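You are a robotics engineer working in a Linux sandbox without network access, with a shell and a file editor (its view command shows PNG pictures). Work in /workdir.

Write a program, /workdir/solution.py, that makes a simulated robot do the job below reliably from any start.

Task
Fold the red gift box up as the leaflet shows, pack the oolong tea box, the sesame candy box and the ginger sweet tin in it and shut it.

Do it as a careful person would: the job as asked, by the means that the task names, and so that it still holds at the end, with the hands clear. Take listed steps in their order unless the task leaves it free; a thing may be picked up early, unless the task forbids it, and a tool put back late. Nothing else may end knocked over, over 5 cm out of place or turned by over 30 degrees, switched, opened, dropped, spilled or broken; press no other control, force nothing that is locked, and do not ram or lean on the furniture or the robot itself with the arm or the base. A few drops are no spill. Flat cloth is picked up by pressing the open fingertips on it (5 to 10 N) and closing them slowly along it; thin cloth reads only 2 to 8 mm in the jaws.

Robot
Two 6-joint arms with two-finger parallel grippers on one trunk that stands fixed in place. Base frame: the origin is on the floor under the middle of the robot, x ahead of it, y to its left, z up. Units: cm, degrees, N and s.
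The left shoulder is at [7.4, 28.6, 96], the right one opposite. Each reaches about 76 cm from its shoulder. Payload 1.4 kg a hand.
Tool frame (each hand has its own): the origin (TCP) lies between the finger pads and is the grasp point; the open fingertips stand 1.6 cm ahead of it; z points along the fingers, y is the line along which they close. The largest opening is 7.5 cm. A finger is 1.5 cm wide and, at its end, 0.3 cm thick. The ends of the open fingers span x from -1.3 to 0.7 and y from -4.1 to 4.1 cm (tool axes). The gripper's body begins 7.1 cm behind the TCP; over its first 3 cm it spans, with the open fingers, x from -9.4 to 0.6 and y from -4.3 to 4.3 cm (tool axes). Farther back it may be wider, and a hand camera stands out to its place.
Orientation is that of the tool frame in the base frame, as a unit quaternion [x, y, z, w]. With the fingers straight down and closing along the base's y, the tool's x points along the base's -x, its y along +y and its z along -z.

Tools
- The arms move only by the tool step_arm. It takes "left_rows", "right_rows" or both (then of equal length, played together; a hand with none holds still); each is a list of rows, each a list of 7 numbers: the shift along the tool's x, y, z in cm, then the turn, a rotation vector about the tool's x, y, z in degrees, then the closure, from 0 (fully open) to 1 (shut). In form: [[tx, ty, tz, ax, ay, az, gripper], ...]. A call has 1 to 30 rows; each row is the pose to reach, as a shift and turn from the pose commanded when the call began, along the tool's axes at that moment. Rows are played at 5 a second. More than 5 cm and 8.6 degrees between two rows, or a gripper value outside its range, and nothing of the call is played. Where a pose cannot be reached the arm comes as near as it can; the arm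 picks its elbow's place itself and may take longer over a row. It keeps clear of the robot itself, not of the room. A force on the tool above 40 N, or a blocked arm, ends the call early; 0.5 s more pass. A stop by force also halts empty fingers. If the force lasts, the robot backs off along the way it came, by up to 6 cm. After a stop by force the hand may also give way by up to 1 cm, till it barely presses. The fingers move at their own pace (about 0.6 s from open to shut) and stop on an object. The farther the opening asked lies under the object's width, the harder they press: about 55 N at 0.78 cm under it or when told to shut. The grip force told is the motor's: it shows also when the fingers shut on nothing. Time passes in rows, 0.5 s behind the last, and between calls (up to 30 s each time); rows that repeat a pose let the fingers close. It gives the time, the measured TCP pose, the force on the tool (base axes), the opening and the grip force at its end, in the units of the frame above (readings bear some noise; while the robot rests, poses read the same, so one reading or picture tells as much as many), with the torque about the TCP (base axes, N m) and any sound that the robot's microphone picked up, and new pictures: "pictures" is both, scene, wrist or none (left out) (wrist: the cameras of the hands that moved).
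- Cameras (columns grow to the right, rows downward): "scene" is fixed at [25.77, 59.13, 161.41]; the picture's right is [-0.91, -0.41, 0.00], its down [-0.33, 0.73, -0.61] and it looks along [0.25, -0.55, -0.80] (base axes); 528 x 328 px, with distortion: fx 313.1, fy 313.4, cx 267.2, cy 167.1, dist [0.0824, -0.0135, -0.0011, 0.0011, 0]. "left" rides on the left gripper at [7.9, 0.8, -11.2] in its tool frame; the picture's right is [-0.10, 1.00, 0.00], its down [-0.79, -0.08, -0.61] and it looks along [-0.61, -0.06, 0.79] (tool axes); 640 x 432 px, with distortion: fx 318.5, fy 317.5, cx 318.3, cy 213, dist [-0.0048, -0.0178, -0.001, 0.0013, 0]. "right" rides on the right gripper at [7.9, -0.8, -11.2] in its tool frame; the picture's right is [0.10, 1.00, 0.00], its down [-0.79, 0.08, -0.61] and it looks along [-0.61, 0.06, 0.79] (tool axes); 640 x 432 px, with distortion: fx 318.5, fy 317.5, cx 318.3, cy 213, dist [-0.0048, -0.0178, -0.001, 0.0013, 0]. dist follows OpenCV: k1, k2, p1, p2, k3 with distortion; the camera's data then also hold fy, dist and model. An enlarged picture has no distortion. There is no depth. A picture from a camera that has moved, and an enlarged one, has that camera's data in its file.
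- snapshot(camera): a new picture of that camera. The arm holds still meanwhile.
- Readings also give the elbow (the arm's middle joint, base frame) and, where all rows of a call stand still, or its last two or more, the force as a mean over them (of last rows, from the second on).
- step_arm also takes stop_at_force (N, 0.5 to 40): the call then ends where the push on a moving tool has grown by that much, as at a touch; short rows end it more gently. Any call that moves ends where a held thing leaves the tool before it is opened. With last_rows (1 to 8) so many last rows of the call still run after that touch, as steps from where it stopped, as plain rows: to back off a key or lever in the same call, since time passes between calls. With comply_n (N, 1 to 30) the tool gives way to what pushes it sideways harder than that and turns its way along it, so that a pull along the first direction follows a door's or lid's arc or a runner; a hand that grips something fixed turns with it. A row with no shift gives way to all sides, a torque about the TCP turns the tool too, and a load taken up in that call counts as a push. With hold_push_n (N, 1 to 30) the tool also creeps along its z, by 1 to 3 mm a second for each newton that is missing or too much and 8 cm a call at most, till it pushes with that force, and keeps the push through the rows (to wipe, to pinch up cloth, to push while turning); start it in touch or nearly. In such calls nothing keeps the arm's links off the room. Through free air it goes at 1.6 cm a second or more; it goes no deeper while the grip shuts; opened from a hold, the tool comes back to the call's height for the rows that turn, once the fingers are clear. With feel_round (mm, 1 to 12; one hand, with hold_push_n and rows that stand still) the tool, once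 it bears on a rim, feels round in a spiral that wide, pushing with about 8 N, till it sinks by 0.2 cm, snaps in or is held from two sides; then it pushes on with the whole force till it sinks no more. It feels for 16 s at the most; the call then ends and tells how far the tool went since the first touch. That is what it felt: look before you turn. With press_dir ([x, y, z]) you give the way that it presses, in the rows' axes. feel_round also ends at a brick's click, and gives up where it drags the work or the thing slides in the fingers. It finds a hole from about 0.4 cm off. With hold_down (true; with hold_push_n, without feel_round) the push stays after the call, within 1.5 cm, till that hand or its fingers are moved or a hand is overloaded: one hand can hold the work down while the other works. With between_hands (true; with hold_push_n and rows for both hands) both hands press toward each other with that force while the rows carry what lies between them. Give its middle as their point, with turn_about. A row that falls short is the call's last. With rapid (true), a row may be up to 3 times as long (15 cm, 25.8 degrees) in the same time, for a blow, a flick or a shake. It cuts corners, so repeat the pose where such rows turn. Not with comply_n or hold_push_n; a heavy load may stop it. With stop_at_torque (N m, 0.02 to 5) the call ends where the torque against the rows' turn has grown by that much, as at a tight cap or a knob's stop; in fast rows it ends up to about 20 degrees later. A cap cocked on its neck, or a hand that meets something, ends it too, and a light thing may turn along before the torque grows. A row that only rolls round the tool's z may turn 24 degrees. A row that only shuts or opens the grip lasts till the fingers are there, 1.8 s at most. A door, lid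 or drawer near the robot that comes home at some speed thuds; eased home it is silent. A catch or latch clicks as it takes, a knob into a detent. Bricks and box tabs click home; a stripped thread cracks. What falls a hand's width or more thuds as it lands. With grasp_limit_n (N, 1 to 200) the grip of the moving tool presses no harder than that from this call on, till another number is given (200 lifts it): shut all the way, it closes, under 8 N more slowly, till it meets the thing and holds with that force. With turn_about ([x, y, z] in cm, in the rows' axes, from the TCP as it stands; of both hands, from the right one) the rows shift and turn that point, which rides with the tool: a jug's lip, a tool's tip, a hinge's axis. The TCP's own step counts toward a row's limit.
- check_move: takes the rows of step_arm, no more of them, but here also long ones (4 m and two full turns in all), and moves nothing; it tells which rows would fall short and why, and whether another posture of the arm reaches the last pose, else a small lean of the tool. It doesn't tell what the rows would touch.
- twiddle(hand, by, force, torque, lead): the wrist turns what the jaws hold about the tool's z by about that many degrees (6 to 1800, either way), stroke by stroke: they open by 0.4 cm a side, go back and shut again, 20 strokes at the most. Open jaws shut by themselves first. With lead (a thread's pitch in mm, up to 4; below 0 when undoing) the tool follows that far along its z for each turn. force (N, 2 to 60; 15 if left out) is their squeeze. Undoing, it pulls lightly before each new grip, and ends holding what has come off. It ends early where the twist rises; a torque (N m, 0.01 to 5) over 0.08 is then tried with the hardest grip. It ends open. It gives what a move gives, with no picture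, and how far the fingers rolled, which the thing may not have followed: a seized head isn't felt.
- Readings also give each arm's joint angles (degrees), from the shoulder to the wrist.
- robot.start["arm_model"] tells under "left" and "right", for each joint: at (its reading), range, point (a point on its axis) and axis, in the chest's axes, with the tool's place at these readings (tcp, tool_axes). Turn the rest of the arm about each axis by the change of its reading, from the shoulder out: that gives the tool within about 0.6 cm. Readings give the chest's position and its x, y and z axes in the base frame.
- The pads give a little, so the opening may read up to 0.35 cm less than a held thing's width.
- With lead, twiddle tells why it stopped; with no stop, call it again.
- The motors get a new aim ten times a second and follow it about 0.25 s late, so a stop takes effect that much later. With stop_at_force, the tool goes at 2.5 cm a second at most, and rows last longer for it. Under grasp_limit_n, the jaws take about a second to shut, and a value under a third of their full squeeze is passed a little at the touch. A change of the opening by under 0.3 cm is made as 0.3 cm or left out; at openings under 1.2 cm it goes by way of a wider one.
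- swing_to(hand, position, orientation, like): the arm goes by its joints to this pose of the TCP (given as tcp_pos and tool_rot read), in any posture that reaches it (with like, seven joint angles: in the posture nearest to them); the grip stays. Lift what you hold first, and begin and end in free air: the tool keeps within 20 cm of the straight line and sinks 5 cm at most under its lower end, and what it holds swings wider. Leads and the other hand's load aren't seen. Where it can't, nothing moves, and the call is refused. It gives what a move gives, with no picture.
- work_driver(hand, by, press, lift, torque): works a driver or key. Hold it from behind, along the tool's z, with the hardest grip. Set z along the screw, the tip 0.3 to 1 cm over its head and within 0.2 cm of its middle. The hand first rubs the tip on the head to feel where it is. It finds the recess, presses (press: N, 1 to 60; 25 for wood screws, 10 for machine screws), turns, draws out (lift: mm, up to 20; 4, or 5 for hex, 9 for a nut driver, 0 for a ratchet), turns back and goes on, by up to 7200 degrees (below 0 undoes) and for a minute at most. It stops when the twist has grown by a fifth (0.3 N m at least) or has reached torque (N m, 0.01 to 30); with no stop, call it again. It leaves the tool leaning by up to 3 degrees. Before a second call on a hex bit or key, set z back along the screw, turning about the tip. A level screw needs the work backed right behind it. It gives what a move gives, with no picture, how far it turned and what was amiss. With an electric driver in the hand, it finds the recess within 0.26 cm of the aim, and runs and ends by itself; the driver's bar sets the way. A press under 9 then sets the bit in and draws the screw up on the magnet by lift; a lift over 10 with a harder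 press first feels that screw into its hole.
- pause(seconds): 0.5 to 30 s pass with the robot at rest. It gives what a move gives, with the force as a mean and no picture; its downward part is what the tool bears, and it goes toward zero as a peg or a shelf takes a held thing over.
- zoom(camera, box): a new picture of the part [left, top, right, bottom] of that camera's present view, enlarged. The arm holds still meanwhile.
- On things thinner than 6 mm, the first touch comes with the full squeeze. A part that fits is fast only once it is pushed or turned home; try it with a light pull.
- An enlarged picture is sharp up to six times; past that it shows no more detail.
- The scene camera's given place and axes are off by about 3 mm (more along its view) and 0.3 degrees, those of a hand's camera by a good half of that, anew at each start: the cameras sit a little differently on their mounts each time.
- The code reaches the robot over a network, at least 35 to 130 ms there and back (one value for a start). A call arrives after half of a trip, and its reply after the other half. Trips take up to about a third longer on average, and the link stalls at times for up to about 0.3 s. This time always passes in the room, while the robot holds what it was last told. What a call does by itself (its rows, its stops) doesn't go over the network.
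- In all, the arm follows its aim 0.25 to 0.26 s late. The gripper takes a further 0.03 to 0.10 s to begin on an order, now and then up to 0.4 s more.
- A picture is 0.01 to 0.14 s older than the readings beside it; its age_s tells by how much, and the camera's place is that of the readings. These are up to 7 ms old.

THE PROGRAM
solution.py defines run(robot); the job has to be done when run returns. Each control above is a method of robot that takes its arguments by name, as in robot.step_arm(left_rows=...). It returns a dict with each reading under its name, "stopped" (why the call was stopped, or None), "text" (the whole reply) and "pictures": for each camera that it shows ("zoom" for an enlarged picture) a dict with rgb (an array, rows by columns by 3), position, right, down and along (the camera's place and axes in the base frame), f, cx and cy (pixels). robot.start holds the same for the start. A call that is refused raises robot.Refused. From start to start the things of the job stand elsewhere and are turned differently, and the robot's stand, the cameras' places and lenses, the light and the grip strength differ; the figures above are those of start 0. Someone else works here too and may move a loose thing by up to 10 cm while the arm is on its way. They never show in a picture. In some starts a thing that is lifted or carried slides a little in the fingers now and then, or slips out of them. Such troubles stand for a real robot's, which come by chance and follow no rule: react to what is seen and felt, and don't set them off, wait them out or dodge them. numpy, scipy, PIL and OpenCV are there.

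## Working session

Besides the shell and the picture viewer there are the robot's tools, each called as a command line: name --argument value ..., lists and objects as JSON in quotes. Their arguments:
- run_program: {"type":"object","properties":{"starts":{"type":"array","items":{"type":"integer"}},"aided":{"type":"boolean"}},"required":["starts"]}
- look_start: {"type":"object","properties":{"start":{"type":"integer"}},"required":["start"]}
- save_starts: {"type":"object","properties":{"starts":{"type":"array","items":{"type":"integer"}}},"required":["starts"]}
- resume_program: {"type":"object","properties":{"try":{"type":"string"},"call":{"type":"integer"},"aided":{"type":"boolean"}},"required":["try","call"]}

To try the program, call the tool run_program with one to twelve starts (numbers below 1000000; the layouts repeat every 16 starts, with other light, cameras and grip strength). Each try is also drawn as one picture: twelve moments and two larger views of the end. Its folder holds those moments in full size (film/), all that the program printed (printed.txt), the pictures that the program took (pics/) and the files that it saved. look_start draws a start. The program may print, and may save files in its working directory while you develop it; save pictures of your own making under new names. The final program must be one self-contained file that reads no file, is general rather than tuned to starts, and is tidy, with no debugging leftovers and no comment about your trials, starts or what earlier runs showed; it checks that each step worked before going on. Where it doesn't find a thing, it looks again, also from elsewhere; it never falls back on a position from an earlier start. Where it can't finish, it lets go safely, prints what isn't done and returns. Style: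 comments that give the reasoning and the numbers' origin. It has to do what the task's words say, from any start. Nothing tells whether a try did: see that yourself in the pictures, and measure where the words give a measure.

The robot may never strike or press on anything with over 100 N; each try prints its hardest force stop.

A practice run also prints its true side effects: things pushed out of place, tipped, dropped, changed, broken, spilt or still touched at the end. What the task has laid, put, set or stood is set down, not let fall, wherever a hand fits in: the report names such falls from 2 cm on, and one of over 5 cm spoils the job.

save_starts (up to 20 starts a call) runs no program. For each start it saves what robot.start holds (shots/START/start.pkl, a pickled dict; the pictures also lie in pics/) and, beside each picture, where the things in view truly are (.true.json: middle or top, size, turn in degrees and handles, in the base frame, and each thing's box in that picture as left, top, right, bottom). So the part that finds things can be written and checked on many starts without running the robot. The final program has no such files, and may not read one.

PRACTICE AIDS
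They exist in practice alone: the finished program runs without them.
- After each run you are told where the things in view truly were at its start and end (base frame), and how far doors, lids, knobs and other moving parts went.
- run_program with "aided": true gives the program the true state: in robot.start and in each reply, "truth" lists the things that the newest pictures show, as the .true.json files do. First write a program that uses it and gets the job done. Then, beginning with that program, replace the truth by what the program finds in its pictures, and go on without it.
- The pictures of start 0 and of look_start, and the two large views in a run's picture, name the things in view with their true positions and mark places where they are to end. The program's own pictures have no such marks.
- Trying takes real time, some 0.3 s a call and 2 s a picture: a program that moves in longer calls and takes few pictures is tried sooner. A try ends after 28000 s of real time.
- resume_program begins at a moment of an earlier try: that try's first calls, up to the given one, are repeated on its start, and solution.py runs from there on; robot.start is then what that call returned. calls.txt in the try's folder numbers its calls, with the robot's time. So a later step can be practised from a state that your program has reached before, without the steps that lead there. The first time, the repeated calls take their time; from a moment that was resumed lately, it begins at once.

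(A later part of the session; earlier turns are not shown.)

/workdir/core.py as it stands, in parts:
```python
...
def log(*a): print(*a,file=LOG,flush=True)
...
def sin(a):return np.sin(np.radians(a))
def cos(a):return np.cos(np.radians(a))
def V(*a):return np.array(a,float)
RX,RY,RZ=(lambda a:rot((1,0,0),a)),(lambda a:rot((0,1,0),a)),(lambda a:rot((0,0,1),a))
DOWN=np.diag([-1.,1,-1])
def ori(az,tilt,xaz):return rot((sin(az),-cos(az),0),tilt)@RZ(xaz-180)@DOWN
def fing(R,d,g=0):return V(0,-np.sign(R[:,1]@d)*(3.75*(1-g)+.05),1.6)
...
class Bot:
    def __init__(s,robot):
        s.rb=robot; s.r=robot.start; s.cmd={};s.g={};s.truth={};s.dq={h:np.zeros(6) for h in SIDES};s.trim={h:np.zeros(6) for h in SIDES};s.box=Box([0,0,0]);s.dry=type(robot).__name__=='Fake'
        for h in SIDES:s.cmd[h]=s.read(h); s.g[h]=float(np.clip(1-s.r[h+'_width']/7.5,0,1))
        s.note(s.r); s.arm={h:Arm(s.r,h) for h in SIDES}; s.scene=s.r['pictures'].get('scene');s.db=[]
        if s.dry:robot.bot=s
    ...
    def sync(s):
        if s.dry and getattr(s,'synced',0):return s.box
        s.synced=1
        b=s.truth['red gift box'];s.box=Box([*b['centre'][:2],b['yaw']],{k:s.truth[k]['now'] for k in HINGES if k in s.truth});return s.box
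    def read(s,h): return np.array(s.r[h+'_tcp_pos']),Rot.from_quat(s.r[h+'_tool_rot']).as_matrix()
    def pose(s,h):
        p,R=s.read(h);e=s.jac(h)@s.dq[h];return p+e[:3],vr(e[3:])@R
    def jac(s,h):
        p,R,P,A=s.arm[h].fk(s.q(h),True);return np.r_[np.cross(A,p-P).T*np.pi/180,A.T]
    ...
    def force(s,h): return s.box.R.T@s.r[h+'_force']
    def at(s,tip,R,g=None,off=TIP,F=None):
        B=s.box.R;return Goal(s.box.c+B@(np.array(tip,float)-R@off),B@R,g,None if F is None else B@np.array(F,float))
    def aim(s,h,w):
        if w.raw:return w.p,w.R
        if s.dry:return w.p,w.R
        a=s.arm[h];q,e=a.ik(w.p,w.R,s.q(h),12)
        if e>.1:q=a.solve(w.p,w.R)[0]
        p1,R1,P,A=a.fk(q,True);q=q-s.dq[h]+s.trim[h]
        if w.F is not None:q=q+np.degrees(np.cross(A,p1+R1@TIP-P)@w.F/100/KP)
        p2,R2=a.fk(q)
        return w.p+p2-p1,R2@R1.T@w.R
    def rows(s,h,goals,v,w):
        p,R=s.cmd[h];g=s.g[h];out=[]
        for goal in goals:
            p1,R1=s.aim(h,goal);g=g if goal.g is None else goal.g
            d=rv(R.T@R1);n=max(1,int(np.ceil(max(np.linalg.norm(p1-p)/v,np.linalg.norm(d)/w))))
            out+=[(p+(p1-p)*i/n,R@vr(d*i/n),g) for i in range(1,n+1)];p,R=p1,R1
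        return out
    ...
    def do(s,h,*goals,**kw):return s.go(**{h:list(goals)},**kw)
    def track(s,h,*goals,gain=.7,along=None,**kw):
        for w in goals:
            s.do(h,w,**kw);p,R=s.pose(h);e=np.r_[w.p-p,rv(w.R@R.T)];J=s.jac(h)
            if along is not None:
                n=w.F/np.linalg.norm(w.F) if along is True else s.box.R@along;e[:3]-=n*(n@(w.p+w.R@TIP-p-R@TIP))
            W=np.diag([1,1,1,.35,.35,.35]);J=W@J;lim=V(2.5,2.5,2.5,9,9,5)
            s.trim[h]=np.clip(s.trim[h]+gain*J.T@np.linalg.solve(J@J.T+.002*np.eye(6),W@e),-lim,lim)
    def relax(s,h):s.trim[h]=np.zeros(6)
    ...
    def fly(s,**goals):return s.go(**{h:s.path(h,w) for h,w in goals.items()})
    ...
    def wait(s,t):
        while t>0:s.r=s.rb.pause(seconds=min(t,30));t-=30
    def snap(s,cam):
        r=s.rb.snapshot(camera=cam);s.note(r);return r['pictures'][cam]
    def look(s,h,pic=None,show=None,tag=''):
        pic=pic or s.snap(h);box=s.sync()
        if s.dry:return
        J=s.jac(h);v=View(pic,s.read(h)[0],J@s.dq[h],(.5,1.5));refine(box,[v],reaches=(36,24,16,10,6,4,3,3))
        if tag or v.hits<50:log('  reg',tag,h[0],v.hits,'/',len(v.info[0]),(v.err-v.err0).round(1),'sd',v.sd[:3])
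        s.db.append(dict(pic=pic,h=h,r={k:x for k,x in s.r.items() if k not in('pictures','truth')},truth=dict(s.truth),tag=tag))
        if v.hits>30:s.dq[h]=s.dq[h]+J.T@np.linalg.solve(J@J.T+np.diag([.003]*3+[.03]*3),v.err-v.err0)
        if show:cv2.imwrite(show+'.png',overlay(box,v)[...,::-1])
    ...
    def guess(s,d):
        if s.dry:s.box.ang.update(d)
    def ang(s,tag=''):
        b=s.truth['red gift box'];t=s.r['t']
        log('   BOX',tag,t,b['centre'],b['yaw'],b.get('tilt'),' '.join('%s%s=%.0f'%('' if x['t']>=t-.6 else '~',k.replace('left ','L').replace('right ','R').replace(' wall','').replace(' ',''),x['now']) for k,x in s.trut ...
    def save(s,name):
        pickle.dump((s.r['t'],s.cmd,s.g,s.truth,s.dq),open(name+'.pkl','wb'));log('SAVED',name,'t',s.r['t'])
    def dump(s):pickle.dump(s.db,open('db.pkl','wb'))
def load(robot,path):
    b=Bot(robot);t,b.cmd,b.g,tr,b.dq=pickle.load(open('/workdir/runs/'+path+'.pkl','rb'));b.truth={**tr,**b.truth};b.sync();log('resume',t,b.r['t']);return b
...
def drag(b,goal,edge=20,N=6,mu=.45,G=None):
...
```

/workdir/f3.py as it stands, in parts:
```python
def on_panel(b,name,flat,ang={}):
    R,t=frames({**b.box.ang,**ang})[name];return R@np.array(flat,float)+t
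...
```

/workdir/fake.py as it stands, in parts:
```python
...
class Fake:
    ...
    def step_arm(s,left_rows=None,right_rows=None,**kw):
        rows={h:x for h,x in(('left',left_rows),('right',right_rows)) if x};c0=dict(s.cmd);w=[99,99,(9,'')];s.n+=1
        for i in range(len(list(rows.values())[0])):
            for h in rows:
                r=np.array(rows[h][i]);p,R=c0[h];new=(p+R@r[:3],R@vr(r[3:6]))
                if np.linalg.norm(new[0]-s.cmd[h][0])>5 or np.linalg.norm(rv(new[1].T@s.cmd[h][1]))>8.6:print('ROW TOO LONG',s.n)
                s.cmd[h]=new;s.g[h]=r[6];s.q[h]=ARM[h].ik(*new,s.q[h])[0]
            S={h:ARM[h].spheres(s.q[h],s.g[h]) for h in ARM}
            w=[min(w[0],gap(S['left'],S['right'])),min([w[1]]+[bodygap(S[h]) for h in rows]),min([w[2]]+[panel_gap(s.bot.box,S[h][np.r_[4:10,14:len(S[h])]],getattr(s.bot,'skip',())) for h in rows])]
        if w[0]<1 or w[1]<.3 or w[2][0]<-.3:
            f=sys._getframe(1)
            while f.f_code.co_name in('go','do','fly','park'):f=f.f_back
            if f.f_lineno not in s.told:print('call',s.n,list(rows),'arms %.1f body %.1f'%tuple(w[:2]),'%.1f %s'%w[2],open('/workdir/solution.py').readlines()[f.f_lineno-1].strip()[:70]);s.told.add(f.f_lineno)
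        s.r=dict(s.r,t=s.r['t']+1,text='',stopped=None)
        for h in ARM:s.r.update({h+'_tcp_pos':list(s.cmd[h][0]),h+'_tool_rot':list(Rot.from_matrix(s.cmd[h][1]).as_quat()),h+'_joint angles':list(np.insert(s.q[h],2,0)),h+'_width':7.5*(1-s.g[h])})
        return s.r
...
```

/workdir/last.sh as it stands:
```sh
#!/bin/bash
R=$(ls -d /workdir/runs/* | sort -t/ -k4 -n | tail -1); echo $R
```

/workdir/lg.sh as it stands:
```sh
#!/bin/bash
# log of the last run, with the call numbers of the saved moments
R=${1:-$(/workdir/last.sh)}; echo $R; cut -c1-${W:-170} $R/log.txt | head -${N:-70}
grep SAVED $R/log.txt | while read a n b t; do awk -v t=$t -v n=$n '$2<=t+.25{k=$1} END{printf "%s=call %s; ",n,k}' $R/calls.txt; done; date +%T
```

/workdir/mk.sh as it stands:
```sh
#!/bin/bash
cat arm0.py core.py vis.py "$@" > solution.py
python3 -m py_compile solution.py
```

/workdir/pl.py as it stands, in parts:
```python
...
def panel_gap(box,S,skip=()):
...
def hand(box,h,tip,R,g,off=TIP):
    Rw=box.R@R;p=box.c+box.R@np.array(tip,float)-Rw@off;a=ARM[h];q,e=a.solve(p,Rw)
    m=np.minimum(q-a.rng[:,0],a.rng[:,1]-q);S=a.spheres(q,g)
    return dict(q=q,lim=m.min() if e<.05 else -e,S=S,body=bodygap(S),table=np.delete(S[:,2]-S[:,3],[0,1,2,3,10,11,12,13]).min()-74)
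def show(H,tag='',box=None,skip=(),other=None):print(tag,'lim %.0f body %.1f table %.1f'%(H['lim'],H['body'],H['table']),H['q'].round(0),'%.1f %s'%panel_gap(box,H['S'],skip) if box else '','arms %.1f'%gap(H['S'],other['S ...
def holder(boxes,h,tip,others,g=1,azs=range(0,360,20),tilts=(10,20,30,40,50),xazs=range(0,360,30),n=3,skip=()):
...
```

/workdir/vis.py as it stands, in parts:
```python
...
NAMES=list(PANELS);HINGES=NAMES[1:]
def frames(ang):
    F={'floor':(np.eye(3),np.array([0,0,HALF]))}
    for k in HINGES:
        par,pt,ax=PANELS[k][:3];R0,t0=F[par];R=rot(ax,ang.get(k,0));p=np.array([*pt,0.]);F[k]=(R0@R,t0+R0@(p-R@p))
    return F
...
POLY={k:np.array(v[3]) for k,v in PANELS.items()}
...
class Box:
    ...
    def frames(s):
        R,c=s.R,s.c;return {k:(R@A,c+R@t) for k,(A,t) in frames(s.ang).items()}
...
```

```bash
cd /workdir
cat > p3.py <<'E'
from pl import *
for cy in(11,17):
    P=[45,cy,0];bx=[Box(P,{'back wall':a,'lid':l}) for a,l in((100,15),(120,10),(135,5))]
    W=lambda a:hand(bx[0],'left',[-5,6.4+5.3*cos(a)+.45*sin(a),5.3*sin(a)],RY(-10)@ori(280,np.interp(a,[60,90,125],[58,45,30]),190),1)
    O=[W(a) for a in(60,100,135)]
    for a,o in zip((60,100,135),O):show(o,'push%d'%a,Box(P,{'back wall':a,'lid':5}),skip=('floor',))
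    holder(bx,'right',[-5,-4,.3],O,azs=range(40,121,15),tilts=(40,48,55),xazs=range(150,331,30),skip=('floor',))
    bx=[Box(P,{'back wall':90,'lid':8,'left back ear':-15,'front wall':a}) for a in(60,100,125)]
    O=[hand(bx[0],'right',[-3,-6.4-5.3*cos(a),5.3*sin(a)+.3],ori(72,32,190),1) for a in(100,135)]+[hand(bx[0],'right',[-4,-13.5,.1],ori(90,6,180),0,V(0,-3.8,1.6))]
    for o in O:show(o,'front')
    for Y in(1,3):holder(bx,'left',[-6,Y,.3],O,azs=range(-30,61,15),tilts=(20,30,40,50),xazs=range(60,301,30),skip=('floor',),n=2)
E
python3 p3.py
```

```text
push60 lim 28 body 2.9 table 4.9 [-11.  40. 119.  13.  30.  -1.] -0.2 back wall/10 
push100 lim 48 body 4.4 table 7.4 [  1.  29. 124.   8.  50.  14.] -0.0 back wall/10 
push135 lim 53 body 4.6 table 6.7 [ 10.  29. 122.   8.  64.  23.] -0.2 back wall/10 
1.2 ori(100,55,180) gap 7.1 panel 0.9 tuck flap/38 table 0.2 body 7.9 [29. 62. 85.  8. 39. 41.]
1.2 ori(70,55,150) gap 7.0 panel 1.2 tuck flap/38 table 0.2 body 3.0 [ 33.  53. 117. -38.  60.  76.]
1.1 ori(85,55,180) gap 7.1 panel 0.1 tuck flap/38 table 1.4 body 5.9 [ 31.  55. 103. -18.  48.  46.]
front lim 67 body 7.9 table 8.6 [36. 44. 88. 21. 72. 30.]  
front lim 68 body 7.1 table 7.1 [38. 49. 83. 20. 73. 33.]  
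front lim 36 body 8.2 table 4.4 [37. 61. 64. 52. 85. 37.]  
0.5 ori(-30,50,90) gap 3.6 panel -0.5 left front ear/16 table 2.0 body 1.7 [ 37.  35. 153. -58.  95. -56.]
0.4 ori(-15,50,150) gap 1.4 panel -0.1 left lid wing/31 table 1.7 body 3.6 [ 37.  31. 149. -47. 106.  -1.]
0.7 ori(-15,40,90) gap 2.7 panel -0.3 left front ear/20 table 2.7 body 3.1 [ 39.  30. 146. -33. 105. -56.]
0.4 ori(0,50,150) gap 1.4 panel -0.3 left lid wing/28 table 2.3 body 3.3 [ 40.  31. 145. -39. 120.  -1.]
push60 lim 28 body 2.9 table 4.9 [-20.  45. 108.  35.  30. -20.] -0.2 back wall/10 
push100 lim 46 body 4.4 table 7.4 [ -9.  31. 119.  19.  48.   1.] -0.0 back wall/10 
push135 lim 53 body 4.6 table 6.7 [  0.  28. 122.  14.  61.  12.] -0.2 back wall/10 
1.4 ori(55,55,330) gap 7.0 panel 0.5 left lid wing/20 table 0.8 body 0.4 [ 57.  53. 116. -45.  91. -94.]
1.2 ori(70,55,150) gap 7.0 panel 0.8 tuck flap/38 table 0.2 body 3.0 [ 40.  57. 107. -34.  65.  81.]
1.1 ori(100,55,180) gap 7.1 panel 0.1 tuck flap/38 table 0.2 body 7.9 [35. 67. 75.  7. 42. 49.]
front lim 63 body 7.9 table 8.6 [41. 52. 74. 25. 74. 35.]  
front lim 60 body 7.1 table 7.1 [44. 58. 67. 27. 75. 37.]  
front lim 23 body 8.2 table 4.4 [42. 74. 37. 65. 86. 42.]  
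0.6 ori(-30,50,90) gap 3.6 panel -0.4 left lid wing/37 table 2.0 body 1.7 [ 24.  35. 160. -65.  85. -64.]
0.4 ori(-15,50,150) gap 1.4 panel -0.1 left lid wing/31 table 1.7 body 3.6 [ 25.  29. 156. -55.  98.  -9.]
0.7 ori(-15,40,90) gap 2.7 panel -0.3 left front ear/20 table 2.7 body 3.1 [ 28.  28. 154. -41.  98. -65.]
0.3 ori(0,50,150) gap 1.3 panel -0.3 left lid wing/28 table 2.3 body 3.3 [ 30.  30. 154. -50. 112. -10.]
```

```bash
cd /workdir && cat > p3.py <<'E'
from pl import *
for cy in(11,17):
    P=[45,cy,0]
    bx=[Box(P,{'back wall':90,'lid':8,'left back ear':-15,'front wall':a}) for a in(60,100,125)]
    O=[hand(bx[0],'right',[1,-6.4-5.3*cos(a),5.3*sin(a)+.3],ori(72,35,190),1) for a in(100,130)]+[hand(bx[0],'right',[-4,-13.5,.1],ori(90,6,180),0,V(0,-3.8,1.6))]
    for o in O:show(o,'front')
    for Y in(-1,1.5):holder(bx,'left',[-5,Y,.3],O,azs=range(-30,121,30),tilts=(0,10,20,30),xazs=range(60,301,30),skip=('floor',),n=3)
E
python3 p3.py
```

```text
front lim 65 body 10.9 table 8.3 [32. 50. 79. 23. 69. 28.]  
front lim 64 body 10.4 table 7.2 [35. 54. 74. 22. 70. 30.]  
front lim 36 body 8.2 table 4.4 [37. 61. 64. 52. 85. 37.]  
0.0 ori(-30,30,60) gap 2.5 panel -1.0 front wall/5 table 3.4 body 5.0 [ 39.  30. 136. -16.  94. -82.]
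-0.1 ori(-30,20,60) gap 1.0 panel -1.1 front wall/5 table 4.0 body 6.3 [ 38.  32. 125.   4.  93. -82.]
-0.2 ori(0,30,210) gap 1.9 panel -1.2 lid/22 table 3.7 body 1.6 [ 32.  30. 128.  -3. 105.  59.]
0.3 ori(0,30,180) gap 1.3 panel -0.2 lid/22 table 3.9 body 1.5 [ 31.  30. 127.  -3. 105.  28.]
0.2 ori(-30,30,90) gap 1.3 panel -0.8 front wall/16 table 3.5 body 7.2 [ 34.  28. 135. -13.  92. -57.]
0.2 ori(-30,30,270) gap 5.6 panel -0.8 left back ear/25 table 2.3 body 6.8 [ 18.  30. 143. -22.  84. 110.]
front lim 60 body 10.9 table 8.3 [38. 58. 64. 28. 71. 33.]  
front lim 55 body 10.4 table 7.2 [40. 63. 57. 29. 72. 35.]  
front lim 23 body 8.2 table 4.4 [42. 74. 37. 65. 86. 42.]  
0.0 ori(-30,30,60) gap 2.5 panel -1.0 front wall/5 table 3.4 body 5.0 [ 29.  26. 144. -21.  90. -91.]
-0.1 ori(-30,20,60) gap 1.0 panel -1.1 front wall/5 table 4.0 body 6.3 [ 29.  27. 134.  -1.  90. -91.]
-0.1 ori(0,30,210) gap 1.9 panel -1.1 lid/22 table 3.7 body 1.6 [ 23.  26. 135.  -9. 101.  50.]
0.3 ori(0,30,180) gap 1.3 panel -0.2 lid/22 table 3.9 body 1.6 [ 22.  26. 134.  -8. 101.  19.]
0.2 ori(-30,30,90) gap 1.3 panel -0.8 front wall/16 table 3.5 body 7.2 [ 23.  24. 142. -16.  87. -66.]
0.2 ori(-30,30,270) gap 5.6 panel -0.8 left back ear/25 table 2.3 body 6.8 [  6.  28. 146. -22.  78.  99.]
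```

```bash
cd /workdir && cat > f2.py <<'E'
def lid_edge(a,s=0,bend=1.):
    """point on the tuck flap s cm from its edge, with the give of the two outer creases"""
    k=bend*min(1,a/16);R,t=frames({'back wall':a,'lid':13*k,'tuck flap':4*k})['tuck flap'];return R@[0,32-s,-.15]+t,a+17*k
def back_lift(b,X=-5):
    h='left';RH=ori(85,53,180);HP=[X,-3.5,.3];RL=ori(270,10,180);off=fing(RL,[0,-1,0]);L=lambda y,z,F=None:b.at([X,y,z],RL,0,off,F)
    b.fly(left=L(30,10),right=b.at([X,-8,9],RH,1));b.look('left',tag='l');b.look('right',tag='r')
    b.do('right',b.at([X,-3.5,2],RH,1),b.at(HP,RH,1),v=2);b.do('right',b.at(HP,RH,1,F=[0,2,-20]),v=1,tag='hold')
    b.do(h,L(33.2,2),L(33,.1),L(33,.1,[0,0,-3]),v=1.5);b.look(h,tag='land');z0=b.tip(h,off)[2]
    b.do(h,L(32,z0,[0,-4,-3]),L(32,z0,[0,-7,-3]),v=.6);b.look(h,tag='push');log(b.tip(h,off),b.force(h))
    y0=b.tip(h,off)[1];rep=lambda t:log(t,b.A('back wall','lid','tuck flap'),b.tip(h,off),b.force(h).round(0))
    def E(a,N):
        e=lid_edge(a)[0];d=V(0,6.4,0)-e;d/=np.linalg.norm(d);e+=d*min(a/100,.2);R=RY(-min(a,25)*.6)@ori(270,np.interp(a,[0,20],[10,18]),180)
        return b.at(e+[X,0,z0],R,0,off,N*d+min(1.5,a/4)*V(0,-sin(a),cos(a)))
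    for A in((0,1,2,3,5),(8,12,16),(20,24)):
        b.do(h,*[E(a,6) for a in A],v=.4 if A[0]<5 else 1,pictures='both');rep(A[-1])
    b.wait(2);b.do(h,E(16,2),E(8,1),L(35,3),v=1.5,pictures='both');rep('set');b.look(h,tag='set')
def press_wall(b,h,which,W,goal=148):
    """W(a,F): goal on the wall's outer face"""
    A=lambda:b.A(which+' wall','left %s ear'%which,'right %s ear'%which);F=17;b.relax(h)
    for i in range(7):
        b.do(h,W(goal-4,F),v=1);b.wait(1);b.snap(h);a=A();log('  press',F,a,b.tip(h),b.force(h).round(0))
        if a[0]>=goal-2 or b.dry and F>15:break
        F+=2
    b.wait(10);b.snap(h)
    if A()[0]>=goal:b.do(h,W(goal-4,F-4),v=1)
    b.wait(20);b.snap(h);log('  held',A())
    b.do(h,W(goal-6,6),*[W(x,0) for x in np.arange(goal-10,70,-10)],v=1.5,pictures='both');log('  free',A())
def back_turn(b,X=-5):
    h='left';rep=lambda t:log(t,b.A('back wall','lid','tuck flap'),b.tip(h),b.force(h).round(0),b.trim[h].round(0))
    def P(t,r,F=0):
        R=RY(-np.interp(t,[5,50,100],[20,25,30]))@ori(np.interp(t,[5,50],[278,270]),np.interp(t,[20,40,60,85,105],[54,45,30,15,8]),np.interp(t,[5,50],[188,180]))
        return b.at([X,6.4+r*cos(t),r*sin(t)],R,0,fing(R,[0,-1,0]),[0,-F*sin(t),F*cos(t)])
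    b.do(h,P(5,27.5),v=2);b.look(h,tag='under');b.track(h,P(1.6,27),P(1.6,25),P(1.7,23.5),v=1.5);b.snap(h);rep('in')
    for A in((6,12,20),(28,36,45),(56,68,80),(92,104,114,120)):
        b.track(h,*[P(t,np.interp(t,[5,45],[23.4,24.1]),1.5) for t in A],v=2);b.snap('scene');rep(A[-1])
    b.wait(5);b.relax(h);b.do(h,*[P(t,24) for t in(105,90,75,62,52)],P(48,30),v=2,pictures='scene');rep('free')
def back_press(b,X=-5):
    h='left';a0=b.A('back wall')[0]
    def W(a,F=0,r=5.3):return b.at(on_panel(b,'back wall',[X,6.4+r,-.45],{'back wall':a}),RY(-10)@ori(280,np.interp(a,[60,90,125],[58,45,30]),190),1,F=[0,-F*sin(a)*(1 if F<8 else .8),F*cos(a)])
    w=W(a0-14);w.p=w.p+b.box.R@V(0,13,8);b.fly(left=w);b.look(h,tag='press');b.do(h,W(a0-14),v=2)
    b.track(h,*[W(x,6) for x in np.arange(a0,135,12)],v=1.5);b.snap('scene');b.ang();RH=ori(85,53,180)
    b.do('right',b.at([X,-3.5,.5],RH,1),b.at([X,-6,1.2],RH,1),b.at([X,-17,3],RH,1),v=2)
    press_wall(b,h,'back',W);w=W(70);w.p=w.p+b.box.R@V(0,6,5);b.do(h,w);b.guess({'back wall':90,'lid':7});b.snap('scene');b.ang('end')
E
cat > f1.py <<'E'
def front_lift(b,X=-5):
    A=lambda:b.A('front wall')[0];h='right';RH=ori(0,30,180)
    b.do('left',b.at([-20,14,16],ori(320,30,190),1),b.at([-22,2,16],RH,1),b.at([-12,1.5,12],RH,1));b.fly(right=b.at([X,-14,6],ori(90,6,180),0));b.look('left');b.look('right')
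    b.do('left',b.at([-6.5,1.5,2],RH,1),b.at([-6,1.5,.3],RH,1),v=2);b.do('left',b.at([-6,1.5,.3],RH,1,F=[0,-3,-22]),v=1,tag='hold')
    L=lambda y,z,F=None,g=0:b.at([X,y,z],RL,g,fing(RL,[0,1,0],g),F)
    tip=lambda:b.tip(h,fing(RL,[0,1,0],b.g[h]))
    for t,N,D in((6,12,6),(15,12,6),(28,10,4),(28,9,4)):
        RL=ori(90,t,180)
        b.do(h,L(-15,2),L(-14.2,.1),L(-14.2,.1,[0,0,-3]),v=1);b.look(h);z0=tip()[2]
        b.do(h,L(-13.2,z0,[0,5,-3]),L(-13.2,z0,[0,N+2,-D]),v=.6);b.look(h);y0=tip()[1];log('t',t,A(),z0,tip())
        def arc(a):
            t=min(5,a/3);n=N*min(1,(70-a)/40)
            return L(y0+6.8-6.8*cos(a),z0+6.8*sin(a),[0,n*cos(a)+t*sin(a),-n*sin(a)+t*cos(a)])
        out=[]
        for a in [0,3,6,9,12,15,18,21,24,27,30,35,42,49,56]:
            b.do(h,arc(a),v=.3,pictures='wrist' if a%6==0 else None);a%6 or out.append(A())
            if tip()[2]>3.8 or tip()[1]>y0+3:break
        log(out)
        if tip()[2]>3.7 and tip()[1]<y0+3.5:break
        b.do(h,L(-15,tip()[2]),L(-16,3),v=1,pictures='wrist');b.ang()
    b.do(h,L(-10,3.5,[0,4,1]),L(-8.5,4,[0,5,1]),v=1,pictures='wrist');log(A(),tip())
    b.do(h,L(-13,2),L(-21,2),L(-17,2,g=1),L(-17,1,g=1),v=1);b.look(h);log(A(),tip())
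def front_press(b,X=3):
    h='right';a0=b.A('front wall')[0]
    W=lambda a,F=0,r=5.3:b.at(on_panel(b,'front wall',[np.interp(a,[0,120],[X,X]),-6.4-r,-.45],{'front wall':a}),ori(72,np.interp(a,[30,70],[48,35]),190),1,F=[0,F*sin(a)*(1 if F<8 else .8),F*cos(a)])
    b.do(h,W(8,0,9));b.look(h);b.do(h,W(max(8,a0-15),0,5.8));b.track(h,*[W(x,6) for x in np.arange(a0,125,12)],v=1.5);b.snap(h);b.ang();RH=ori(0,30,180)
    b.do('left',b.at([-6,1.5,.5],RH,1),b.at([-12,1.5,12],RH,1),v=2)
    press_wall(b,h,'front',W);b.do(h,W(60,0,12));b.guess({'front wall':90});b.snap('scene');b.ang('end')
E
cat > e15.py <<'E'
def run(robot):
    b=Bot(robot);drag(b,(45,13,0));b.sync();b.skip=NAMES
    back_lift(b);b.guess({'lid':7});b.save('lifted');back_turn(b);b.guess({'back wall':58});b.save('turned');back_press(b);b.save('back');b.skip=['front wall']
    front_lift(b);b.guess({'front wall':30});b.save('flift');front_press(b);b.save('front');b.dump()
E
./mk.sh f1.py f2.py f3.py f4.py e15.py; python3 fake.py 15
```

```text
call 42 ['left'] arms 20.8 body 3.9 -1.2 tuck flap/14 b.do('left',b.at([-20,14,16],ori(320,30,190),1),b.at([-22,2,16],RH,1),
call 44 ['left'] arms 5.9 body -0.5 -1.3 tuck flap/14 b.do('left',b.at([-6.5,1.5,2],RH,1),b.at([-6,1.5,.3],RH,1),v=2);b.do('
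call 56 ['right'] arms 1.0 body 9.1 7.0 tuck flap/30 b.do(h,arc(a),v=.3,pictures='wrist' if a%6==0 else None);a%6 or out.ap
call 60 ['right'] arms -1.2 body 9.7 2.4 tuck flap/30 b.do(h,L(-10,3.5,[0,4,1]),L(-8.5,4,[0,5,1]),v=1,pictures='wrist');log(
call 61 ['right'] arms -1.1 body 7.7 3.4 tuck flap/30 b.do(h,L(-13,2),L(-21,2),L(-17,2,g=1),L(-17,1,g=1),v=1);b.look(h);log(
call 72 ['left'] arms 4.4 body -0.4 -1.3 tuck flap/14 b.do('left',b.at([-6,1.5,.5],RH,1),b.at([-12,1.5,12],RH,1),v=2)
 dry run ok
```

```bash
cd /workdir && cat > p3.py <<'E'
from pl import *
bx=Box([45,13,0],{'back wall':90,'lid':7})
H=hand(bx,'left',[-6,1.5,.3],ori(0,30,180),1);show(H,'',bx);print(H['S'][22]-[45,13,74,0]);print({k:(R@[0,POLY[k][:,1].max(),0]+t-bx.c).round(1) for k,(R,t) in bx.frames().items() if k in('lid','tuck flap')})
E
python3 p3.py; grep -n "def sync" -A4 core.py | head -8
```

```text
 lim 43 body 1.2 table 3.9 [ 29.  27. 132.  -5. 104.  26.] -0.1 lid/22 
[-3.27  4.3  11.57  1.5 ]
{'lid': array([ 0. ,  4.9, 19.4]), 'tuck flap': array([ 0. ,  4.1, 25.6])}
79:    def sync(s):
80-        if s.dry and getattr(s,'synced',0):return s.box
81-        s.synced=1
82-        b=s.truth['red gift box'];s.box=Box([*b['centre'][:2],b['yaw']],{k:s.truth[k]['now'] for k in HINGES if k in s.truth});return s.box
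83-    def read(s,h): return np.array(s.r[h+'_tcp_pos']),Rot.from_quat(s.r[h+'_tool_rot']).as_matrix()
```

```bash
cd /workdir && python3 - <<'E'
s=open('f1.py').read()
s=s.replace("def front_lift(b,X=-5)","def front_lift(b,X=-3.5)")
s=s.replace("b.do(h,L(-10,3.5,[0,4,1]),L(-8.5,4,[0,5,1]),v=1,pictures='wrist')","RL=ori(90,30,180);b.do(h,L(-11.5,3.5,[0,4,1],.2),L(-9.5,3.8,[0,5,1],.4),v=1,pictures='wrist')")
s=s.replace("b.do(h,L(-13,2),L(-21,2),L(-17,2,g=1),L(-17,1,g=1),v=1)","b.do(h,L(-13,2,g=.4),L(-19,2,g=.4),L(-17,2,g=1),L(-17,1,g=1),v=1)")
open('f1.py','w').write(s)
E
./mk.sh f1.py f2.py f3.py f4.py e15.py; python3 fake.py 15
```

```text
call 42 ['left'] arms 20.8 body 3.9 -1.2 tuck flap/14 b.do('left',b.at([-20,14,16],ori(320,30,190),1),b.at([-22,2,16],RH,1),
call 44 ['left'] arms 5.8 body -0.5 -1.3 tuck flap/14 b.do('left',b.at([-6.5,1.5,2],RH,1),b.at([-6,1.5,.3],RH,1),v=2);b.do('
call 57 ['right'] arms 0.9 body 10.4 6.9 tuck flap/30 b.do(h,arc(a),v=.3,pictures='wrist' if a%6==0 else None);a%6 or out.ap
call 72 ['left'] arms 4.4 body -0.4 -1.3 tuck flap/14 b.do('left',b.at([-6,1.5,.5],RH,1),b.at([-12,1.5,12],RH,1),v=2)
 dry run ok
```

run_program --starts '[15]' --aided true

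```text
start 15: the program ran to its end; ended at 332 s after 242 calls; force stops 0; side effects: none; picture: runs/044_start15/film.png
truly, at the start (base frame, cm): red gift box middle [48.7, 10.7, 74.1], turned 4.0 degrees; oolong tea box middle [50.7, -26.3, 75.5], turned 30.0 degrees; red gift box inside top [48.7, 11.1, 74.3], turned 4.0 degrees; sesame candy box middle [46.9, -19.7, 75.3], turned 30.0 degrees; ginger sweet tin middle [43.0, -12.9, 75.3], turned 30.0 degrees; red gift box left wall top middle [31.3, 9.5, 74.1], turned to 0.0 degrees (shut 90.0, open 0.0); red gift box left outer wall middle [35.0, 9.7, 74.1], turned to 0.0 degrees (shut 90.0, open 0.0); red gift box left inner wall middle [27.6, 9.2, 74.1], turned to 0.0 degrees (shut 90.0, open 0.0); red gift box left back ear middle [35.2, 19.4, 74.1], turned to 0.0 degrees (shut 90.0, open 0.0); red gift box left front ear middle [36.6, 0.1, 74.1], turned to -0.0 degrees (shut 90.0, open 0.0); red gift box left lid wing middle [35.6, 29.3, 74.1], turned to 0.0 degrees (shut 90.0, open 0.0); red gift box back wall middle [48.0, 20.5, 74.1], turned to -0.0 degrees (shut 90.0, open 0.0); red gift box front wall middle [49.4, 1.0, 74.1], turned to 0.0 degrees (shut 90.0, open 0.0); red gift box lid middle [47.3, 30.1, 74.1], turned to 0.0 degrees (shut 90.0, open 0.0); red gift box right outer wall middle [62.4, 11.7, 74.1], turned to 0.0 degrees (shut 90.0, open 0.0); red gift box right back ear middle [60.9, 21.3, 74.1], turned to 0.0 degrees (shut 90.0, open 0.0)
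truly, at the end (base frame, cm): red gift box middle [44.5, 19.9, 74.2], turned 18.0 degrees; oolong tea box middle [51.0, -26.0, 75.5], turned 27.0 degrees; red gift box inside top [44.3, 20.3, 74.3], turned 18.0 degrees; sesame candy box middle [47.5, -19.2, 75.3], turned 27.0 degrees; ginger sweet tin middle [43.9, -12.3, 75.3], turned 27.0 degrees; red gift box front wall middle [47.6, 10.6, 74.2], turned to 0.1 degrees (shut 90.0, open 0.0); red gift box left outer wall middle [31.4, 15.5, 74.2], turned to 0.0 degrees (shut 90.0, open 0.0); red gift box left wall top middle [27.9, 14.4, 74.2], turned to -0.0 degrees (shut 90.0, open 0.0); red gift box left front ear middle [35.3, 6.6, 74.2], turned to 0.2 degrees (shut 90.0, open 0.0); red gift box left inner wall middle [24.4, 13.2, 74.2], turned to -0.0 degrees (shut 90.0, open 0.0); red gift box right front ear middle [59.7, 14.8, 74.2], turned to 0.1 degrees (shut 90.0, open 0.0); red gift box left back ear middle [29.2, 25.0, 74.3], turned to 0.2 degrees (shut 90.0, open 0.0); red gift box back wall middle [41.4, 29.2, 74.3], turned to 2.8 degrees (shut 90.0, open 0.0); red gift box right outer wall middle [57.5, 24.3, 74.2], turned to -0.0 degrees (shut 90.0, open 0.0); red gift box left lid wing middle [27.2, 34.6, 75.7], turned to 0.1 degrees (shut 90.0, open 0.0); red gift box right wall top middle [61.0, 25.5, 74.2], turned to 0.0 degrees (shut 90.0, open 0.0)
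truly, parts that move: red gift box left wall top turns from 90 (shut) to 0 (open) degrees: 0 at the start, 0 to 0 on the way, -0 at the end; red gift box left outer wall turns from 90 (shut) to 0 (open) degrees: 0 at the start, 0 to 0.1 on the way, 0 at the end; red gift box left inner wall turns from 90 (shut) to 0 (open) degrees: 0 at the start, 0 to 0 on the way, -0 at the end; red gift box left back ear turns from 90 (shut) to 0 (open) degrees: 0 at the start, 0 to 0.2 on the way, 0.2 at the end; red gift box left front ear turns from 90 (shut) to 0 (open) degrees: -0 at the start, -0 to 0.2 on the way, 0.2 at the end; red gift box left lid wing turns from 90 (shut) to 0 (open) degrees: 0 at the start, 0 to 0.1 on the way, 0.1 at the end; red gift box back wall turns from 90 (shut) to 0 (open) degrees: -0 at the start, -0 to 15.8 on the way, 2.8 at the end; red gift box front wall turns from 90 (shut) to 0 (open) degrees: 0 at the start, 0 to 2.1 on the way, 0.1 at the end
```

```bash
cd /workdir && ./lg.sh | grep -v "  reg"
```

```text
/workdir/runs/044_start15
drag [48.7 10.7  4. ]
drag [46.4 12.5  2. ]
drag [45.8 12.7  2. ]
hold t 24.8 r tip [-5.22 -3.74  0.2 ] F [-1. -3. 21.] w 0.0
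[-4.96 32.03 -0.02] [1.55 7.15 2.8 ]
5 [4, 5, 1] [-4.97 31.71  3.69] [-2.  4.  1.]
16 [14, 17, 6] [-4.91 28.98 11.23] [-2.  5.  0.]
24 [13, 28, 6] [-4.94 26.71 14.19] [5. 4. 2.]
set [0, 8, 1] [-4.95 34.75  3.22] [-2. -1.  0.]
SAVED lifted t 42.9
in [0, 8, 1] [-5.79 27.53  3.59] [ 1.  2. -1.] [ 0. -0.  1. -1. -0.  0.]
20 [7, 20, 1] [-5.99 26.31 10.98] [-0. -1. -1.] [ 0. -0.  0. -1.  1. -0.]
45 [2, 8, 1] [-5.64 20.3  19.9 ] [1. 2. 0.] [ 0. -0.  0. -1.  1.  0.]
80 [2, 8, 1] [-5.38  6.91 24.68] [ 0.  0. -0.] [ 0. -0. -0. -0.  2.  0.]
120 [2, 8, 1] [-5.45 -9.21 21.28] [-1.  3. -0.] [-0.  0. -0.  1.  2.  0.]
free [2, 8, 1] [-6.13 23.41 24.4 ] [-4. -3. -2.] [0. 0. 0. 0. 0. 0.]
SAVED turned t 72.9
   BOX  87.2 [45.8, 12.5, 74.1] 1.0 0 lid=6
  press 17 [2, 0, 0] [-8.2   2.14  1.29] [-0. -0.  0.]
  press 19 [2, 0, 0] [-8.64  2.14  0.96] [-1.  0.  1.]
  press 21 [2, 0, 0] [-9.08  2.08  0.7 ] [-1.  0. -0.]
  press 23 [2, 0, 0] [-9.46  2.    0.42] [-0.  0. -0.]
  press 25 [2, 0, 0] [-9.81  1.93  0.22] [-0.  0. -0.]
  press 27 [2, 0, 0] [-9.84  1.91  0.2 ] [1. 1. 4.]
  press 29 [2, 0, 0] [-9.88  1.89  0.19] [0. 2. 4.]
  held [2, 0, 0]
  free [3, 0, 0]
   BOX end 143.9 [45.8, 12.3, 74.2] 1.0 0 back=3 lid=8
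SAVED back t 143.9
hold t 155.4 l tip [-6.62  1.54  0.54] F [-1.  4. 25.] w 0.0
t 6 0 0.2561063266615662 [ -3.84 -13.06   0.2 ]
    165.6 ['right hand out of reach, approached as far as the arm can: row 2 (row 2: the arm would meet the other arm; short by 0.3 cm and 0.0 degrees)']
    166.5 ['right hand out of reach, approached as far as the arm can: row 2 (row 2: the arm would meet the other arm; short by 0.7 cm and 1.0 degrees)']
    169.1 ['right hand out of reach, approached as far as the arm can: row 2 (row 2: the arm would meet the other arm; short by 0.5 cm and 0.0 degrees)']
    170.7 ['right hand out of reach, approached as far as the arm can: row 1 (row 1: the arm would meet the other arm; short by 0.3 cm and 1.0 degrees)']
    172.6 ['right hand out of reach, approached as far as the arm can: row 2 (row 2: the arm would meet the other arm; short by 0.6 cm and 1.0 degrees)']
    174.3 ['right hand out of reach, approached as far as the arm can: row 2 (row 2: the arm would meet the other arm; short by 0.6 cm and 1.0 degrees)']
    176.1 ['right hand out of reach, approached as far as the arm can: row 2 (row 2: the arm would meet the other arm; short by 0.7 cm and 1.0 degrees)']
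    177.8 ['right hand out of reach, approached as far as the arm can: row 2 (row 2: the arm would meet the other arm; short by 0.5 cm and 1.0 degrees)']
    179.6 ['right hand out of reach, approached as far as the arm can: row 1 (row 1: the arm would meet the other arm; short by 0.3 cm and 0.0 degrees)']
    181.5 ['right hand out of reach, approached as far as the arm can: row 2 (row 2: the arm would meet the other arm; short by 0.6 cm and 1.0 degrees)']
    183.0 ['right hand out of reach, approached as far as the arm can: row 1 (row 1: the arm would meet the other arm; short by 0.3 cm and 0.0 degrees)']
    184.0 ['right hand out of reach, approached as far as the arm can: row 2 (row 2: the arm would meet the other arm; short by 0.6 cm and 1.0 degrees)']
[1, 2, 2, 2, 2, 2, 2]
   BOX  188.9 [45.9, 12.4, 74.1] 2.0 0 back=3 lid=8
t 15 1 0.23913124260995744 [ -3.82 -13.1    0.27]
    209.2 ['right hand out of reach, approached as far as the arm can: row 2 (row 2: the arm would meet the other arm; short by 0.4 cm and 2.0 degrees)']
    211.2 ['right hand out of reach, approached as far as the arm can: row 2 (row 2: the arm would meet the other arm; short by 0.5 cm and 0.0 degrees)']
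[1, 1, 1, 0, 0, 0, 0]
    212.3 ['right hand out of reach, approached as far as the arm can: row 3 (row 3: the arm would meet the other arm; short by 1.0 cm and 0.0 degrees)']
   BOX  212.3 [45.9, 12.4, 74.1] 2.0 0 back=3 lid=8
    216.9 ['right hand out of reach, approached as far as the arm can: row 8 (row 8: the arm would meet the other arm; short by 0.9 cm and 2.0 degrees)']
t 28 0 0.2742255723739362 [ -3.68 -13.12   0.31]
    218.0 ['right hand out of reach, approached as far as the arm can: row 2 (row 2: the arm would meet the other arm; short by 0.6 cm and 1.0 degrees)']
    218.8 ['right hand out of reach, approached as far as the arm can: row 1 (row 1: the arm would meet the other arm; short by 0.3 cm and 1.0 degrees)']
    219.7 ['right hand out of reach, approached as far as the arm can: row 2 (row 2: the arm would meet the other arm; short by 0.5 cm and 1.0 degrees)']
    220.7 ['right hand out of reach, approached as far as the arm can: row 2 (row 2: the arm would meet the other arm; short by 0.5 cm and 1.0 degrees)']
    221.5 ['right hand out of reach, approached as far as the arm can: row 1 (row 1: the arm would meet the other arm; short by 0.3 cm and 1.0 degrees)']
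    222.3 ['right hand out of reach, approached as far as the arm can: row 1 (row 1: the arm would meet the other arm; short by 0.3 cm and 0.0 degrees)']
    223.1 ['right hand out of reach, approached as far as the arm can: row 1 (row 1: the arm would meet the other arm; short by 0.4 cm and 0.0 degrees)']
    223.8 ['right hand out of reach, approached as far as the arm can: row 1 (row 1: the arm would meet the other arm; short by 0.3 cm and 0.0 degrees)']
    224.8 ['right hand out of reach, approached as far as the arm can: row 2 (row 2: the arm would meet the other arm; short by 0.6 cm and 1.0 degrees)']
    225.6 ['right hand out of reach, approached as far as the arm can: row 1 (row 1: the arm would meet the other arm; short by 0.3 cm and 0.0 degrees)']
lifted=call 27; turned=call 52; back=call 97; flift=call 198; front=call 242; 07:14:05
```

```bash
cd /workdir
python3 - <<'E'
s=open('core.py').read()
s=s.replace("        if s.dry:return w.p,w.R\n","")
s=s.replace("        p,R=s.read(h);e=s.jac(h)@s.dq[h]","        if s.dry and h in s.last:return s.last[h].p,s.last[h].R\n        p,R=s.read(h);e=s.jac(h)@s.dq[h]")
s=s.replace("s.cmd={};s.g={};","s.cmd={};s.g={};s.last={};")
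s=s.replace("p1,R1=s.aim(h,goal);g=g","s.last[h]=goal;p1,R1=s.aim(h,goal);g=g")
open('core.py','w').write(s)
s=open('fake.py').read()
s=s.replace("panel_gap(s.bot.box,S[h][np.r_[4:10,14:len(S[h])]],getattr(s.bot,'skip',())) for h in rows])]","panel_gap(s.bot.box,S[h][np.r_[4:10,14:len(S[h])]],getattr(s.bot,'skip',())) for h in rows if s.bot.last[h].F is None]+[(9,'')])]")
s=s.replace("in('go','do','fly','park')","in('go','do','fly','park','track')")
open('fake.py','w').write(s)
s=open('f2.py').read()
i=s.index('def back_turn');j=s.index('def back_press')
s=s[:i]+'''def back_turn(b,X=-4):
    h='left';O=V(0,0,0);rep=lambda t:log(t,b.A('back wall','lid','tuck flap'),b.tip(h,O),b.force(h).round(0),b.trim[h].round(0),b.r[h+'_width'])
    def P(t,r,g=1,N=0,T=0):
        R=RX(max(t+4,34)-90)@RY(-np.interp(t,[5,80],[22,30]))@DOWN;d=V(0,cos(t),sin(t))
        return b.at(V(X,6.4,.15)+r*d,R,g,O,N*d+T*V(0,-sin(t),cos(t)))
    def U(y,z,g):R=P(0,0).R;R=b.box.R.T@R;return b.at([X+.6,y,z],R,g,fing(R,[0,-1,0],g))
    e=on_panel(b,'tuck flap',[0,32,0]);b.do(h,U(e[1]+2.5,2,.3),v=2);b.look(h,tag='under');b.track(h,U(e[1]+1.5,.8,.3),U(e[1]-2.2,.8,.3),v=1.5)
    b.do(h,P(11,24.3,.3),v=1);b.do(h,P(12,24.3,.6),P(12,24.3),P(12,24.3),grasp_limit_n=40,pictures='wrist');rep('pinched')
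    r=np.hypot(*(b.tip(h,O)[1:]-[6.4,.15]))
    for A in((16,22,28),(34,40,46),(56,68,80),(92,102,108)):
        b.track(h,*[P(t,r,1,np.interp(t,[16,22,46,70],[3,7,7,3]),1.5) for t in A],v=2,along=V(0,cos(A[1]),sin(A[1])));b.snap('scene');rep(A[-1])
    b.wait(8);b.relax(h);b.do(h,*[P(t,r,1,1) for t in(95,80,68,60)],v=2);b.do(h,P(60,r,.3),P(58,31,.3),v=2,pictures='scene');rep('free')
'''+s[j:]
open('f2.py','w').write(s)
s=open('f1.py').read()
s=s.replace("X=-3.5","X=-2").replace("F=None,g=0:b.at","F=None,g=.4:b.at").replace("((6,12,6),","((8,12,6),").replace("ori(90,6,180),0)","ori(90,6,180),.4)").replace("[0,4,1],.2)","[0,4,1],.4)")
open('f1.py','w').write(s)
E
cat > e15.py <<'E'
def run(robot):
    b=load(robot,'044_start15/lifted');b.skip=NAMES
    back_turn(b);b.guess({'back wall':58});b.save('turned')
    if b.A('back wall')[0]<40:return
    back_press(b);b.save('back');b.skip=['front wall']
    front_lift(b);b.guess({'front wall':30});b.save('flift')
    if b.A('front wall')[0]<10:return
    front_press(b);b.save('front');b.dump()
E
./mk.sh f1.py f2.py f3.py f4.py e15.py; FROM=044_start15/lifted python3 fake.py 15
```

```text
call 33 ['left'] arms 20.8 body 4.8 -1.0 tuck flap/14 b.do('left',b.at([-20,14,16],ori(320,30,190),1),b.at([-22,2,16],RH,1),
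call 35 ['left'] arms 6.2 body 0.1 -0.8 tuck flap/14 b.do('left',b.at([-6.5,1.5,2],RH,1),b.at([-6,1.5,.3],RH,1),v=2);b.do('
call 41 ['right'] arms 0.9 body 11.0 9.0  b.do(h,arc(a),v=.3,pictures='wrist' if a%6==0 else None);a%6 or out.ap
call 51 ['right'] arms 0.3 body 12.1 9.0  RL=ori(90,30,180);b.do(h,L(-11.5,3.5,[0,4,1],.4),L(-9.5,3.8,[0,5,1],.4
call 63 ['left'] arms 1.3 body 0.0 -1.0 tuck flap/14 b.do('left',b.at([-6,1.5,.5],RH,1),b.at([-12,1.5,12],RH,1),v=2)
 dry run ok
```

```bash
cd /workdir && sed -i 's/X=-2)/X=-1.2)/' f1.py && ./mk.sh f1.py f2.py f3.py f4.py e15.py
```

```text
(no output)
```

resume_program --try "044_start15" --call 27 --aided true

```text
start 15: the program ran to its end; ended at 231 s after 100 calls; force stops 0; side effects: gift tray is still touched; gift box lid is still touched; picture: runs/045_start15/film.png
truly, at the start (base frame, cm): red gift box middle [48.7, 10.7, 74.1], turned 4.0 degrees; oolong tea box middle [50.7, -26.3, 75.5], turned 30.0 degrees; red gift box inside top [48.7, 11.1, 74.3], turned 4.0 degrees; sesame candy box middle [46.9, -19.7, 75.3], turned 30.0 degrees; ginger sweet tin middle [43.0, -12.9, 75.3], turned 30.0 degrees; red gift box left wall top middle [31.3, 9.5, 74.1], turned to 0.0 degrees (shut 90.0, open 0.0); red gift box left outer wall middle [35.0, 9.7, 74.1], turned to 0.0 degrees (shut 90.0, open 0.0); red gift box left inner wall middle [27.6, 9.2, 74.1], turned to 0.0 degrees (shut 90.0, open 0.0); red gift box left back ear middle [35.2, 19.4, 74.1], turned to 0.0 degrees (shut 90.0, open 0.0); red gift box left front ear middle [36.6, 0.1, 74.1], turned to -0.0 degrees (shut 90.0, open 0.0); red gift box left lid wing middle [35.6, 29.3, 74.1], turned to 0.0 degrees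 (shut 90.0, open 0.0); red gift box back wall middle [48.0, 20.5, 74.1], turned to -0.0 degrees (shut 90.0, open 0.0); red gift box front wall middle [49.4, 1.0, 74.1], turned to 0.0 degrees (shut 90.0, open 0.0); red gift box lid middle [47.3, 30.1, 74.1], turned to 0.0 degrees (shut 90.0, open 0.0); red gift box right outer wall middle [62.4, 11.7, 74.1], turned to 0.0 degrees (shut 90.0, open 0.0); red gift box right back ear middle [60.9, 21.3, 74.1], turned to 0.0 degrees (shut 90.0, open 0.0)
truly, at the end (base frame, cm): red gift box middle [46.9, 8.9, 74.1], turned 29.0 degrees; oolong tea box middle [51.4, -26.3, 75.5], turned 30.0 degrees; red gift box inside top [46.7, 9.2, 74.3], turned 29.0 degrees; sesame candy box middle [47.6, -19.8, 75.3], turned 30.0 degrees; ginger sweet tin middle [43.6, -13.1, 75.3], turned 30.0 degrees; red gift box left back ear middle [32.9, 7.5, 77.4], turned to -8.0 degrees (shut 90.0, open 0.0); red gift box back wall middle [44.3, 13.4, 77.4], turned to 110.0 degrees (shut 90.0, open 0.0); red gift box left front ear middle [40.4, -5.9, 74.2], turned to 1.2 degrees (shut 90.0, open 0.0); red gift box left outer wall middle [34.9, 2.1, 74.2], turned to 0.2 degrees (shut 90.0, open 0.0); red gift box front wall middle [51.7, 0.4, 74.2], turned to 0.0 degrees (shut 90.0, open 0.0); gift tray middle [47.6, -19.9, 74.7], turned 30.0 degrees; red gift box left lid wing middle [36.3, 3.8, 85.9], turned to 1.5 degrees (shut 90.0, open 0.0); red gift box lid middle [46.5, 9.6, 85.9], turned to 11.3 degrees (shut 90.0, open 0.0); red gift box left inner wall middle [28.5, -1.5, 74.2], turned to 0.0 degrees (shut 90.0, open 0.0); red gift box right back ear middle [55.2, 20.2, 77.4], turned to -10.9 degrees (shut 90.0, open 0.0);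 red gift box right front ear middle [62.9, 6.8, 74.2], turned to 0.0 degrees (shut 90.0, open 0.0)
truly, parts that move: red gift box left wall top turns from 90 (shut) to 0 (open) degrees: 0 at the start, 0 to 0 on the way, 0 at the end; red gift box left outer wall turns from 90 (shut) to 0 (open) degrees: 0 at the start, 0 to 1.4 on the way, 0.2 at the end; red gift box left inner wall turns from 90 (shut) to 0 (open) degrees: 0 at the start, 0 to 0 on the way, 0 at the end; red gift box left back ear turns from 90 (shut) to 0 (open) degrees: 0 at the start, -24 to 0 on the way, -8 at the end; red gift box left front ear turns from 90 (shut) to 0 (open) degrees: -0 at the start, -0 to 1.3 on the way, 1.2 at the end; red gift box left lid wing turns from 90 (shut) to 0 (open) degrees: 0 at the start, 0 to 2.4 on the way, 1.5 at the end; red gift box back wall turns from 90 (shut) to 0 (open) degrees: -0 at the start, -0 to 146.2 on the way, 110 at the end; red gift box front wall turns from 90 (shut) to 0 (open) degrees: 0 at the start, 0 to 4.8 on the way, 0 at the end
```

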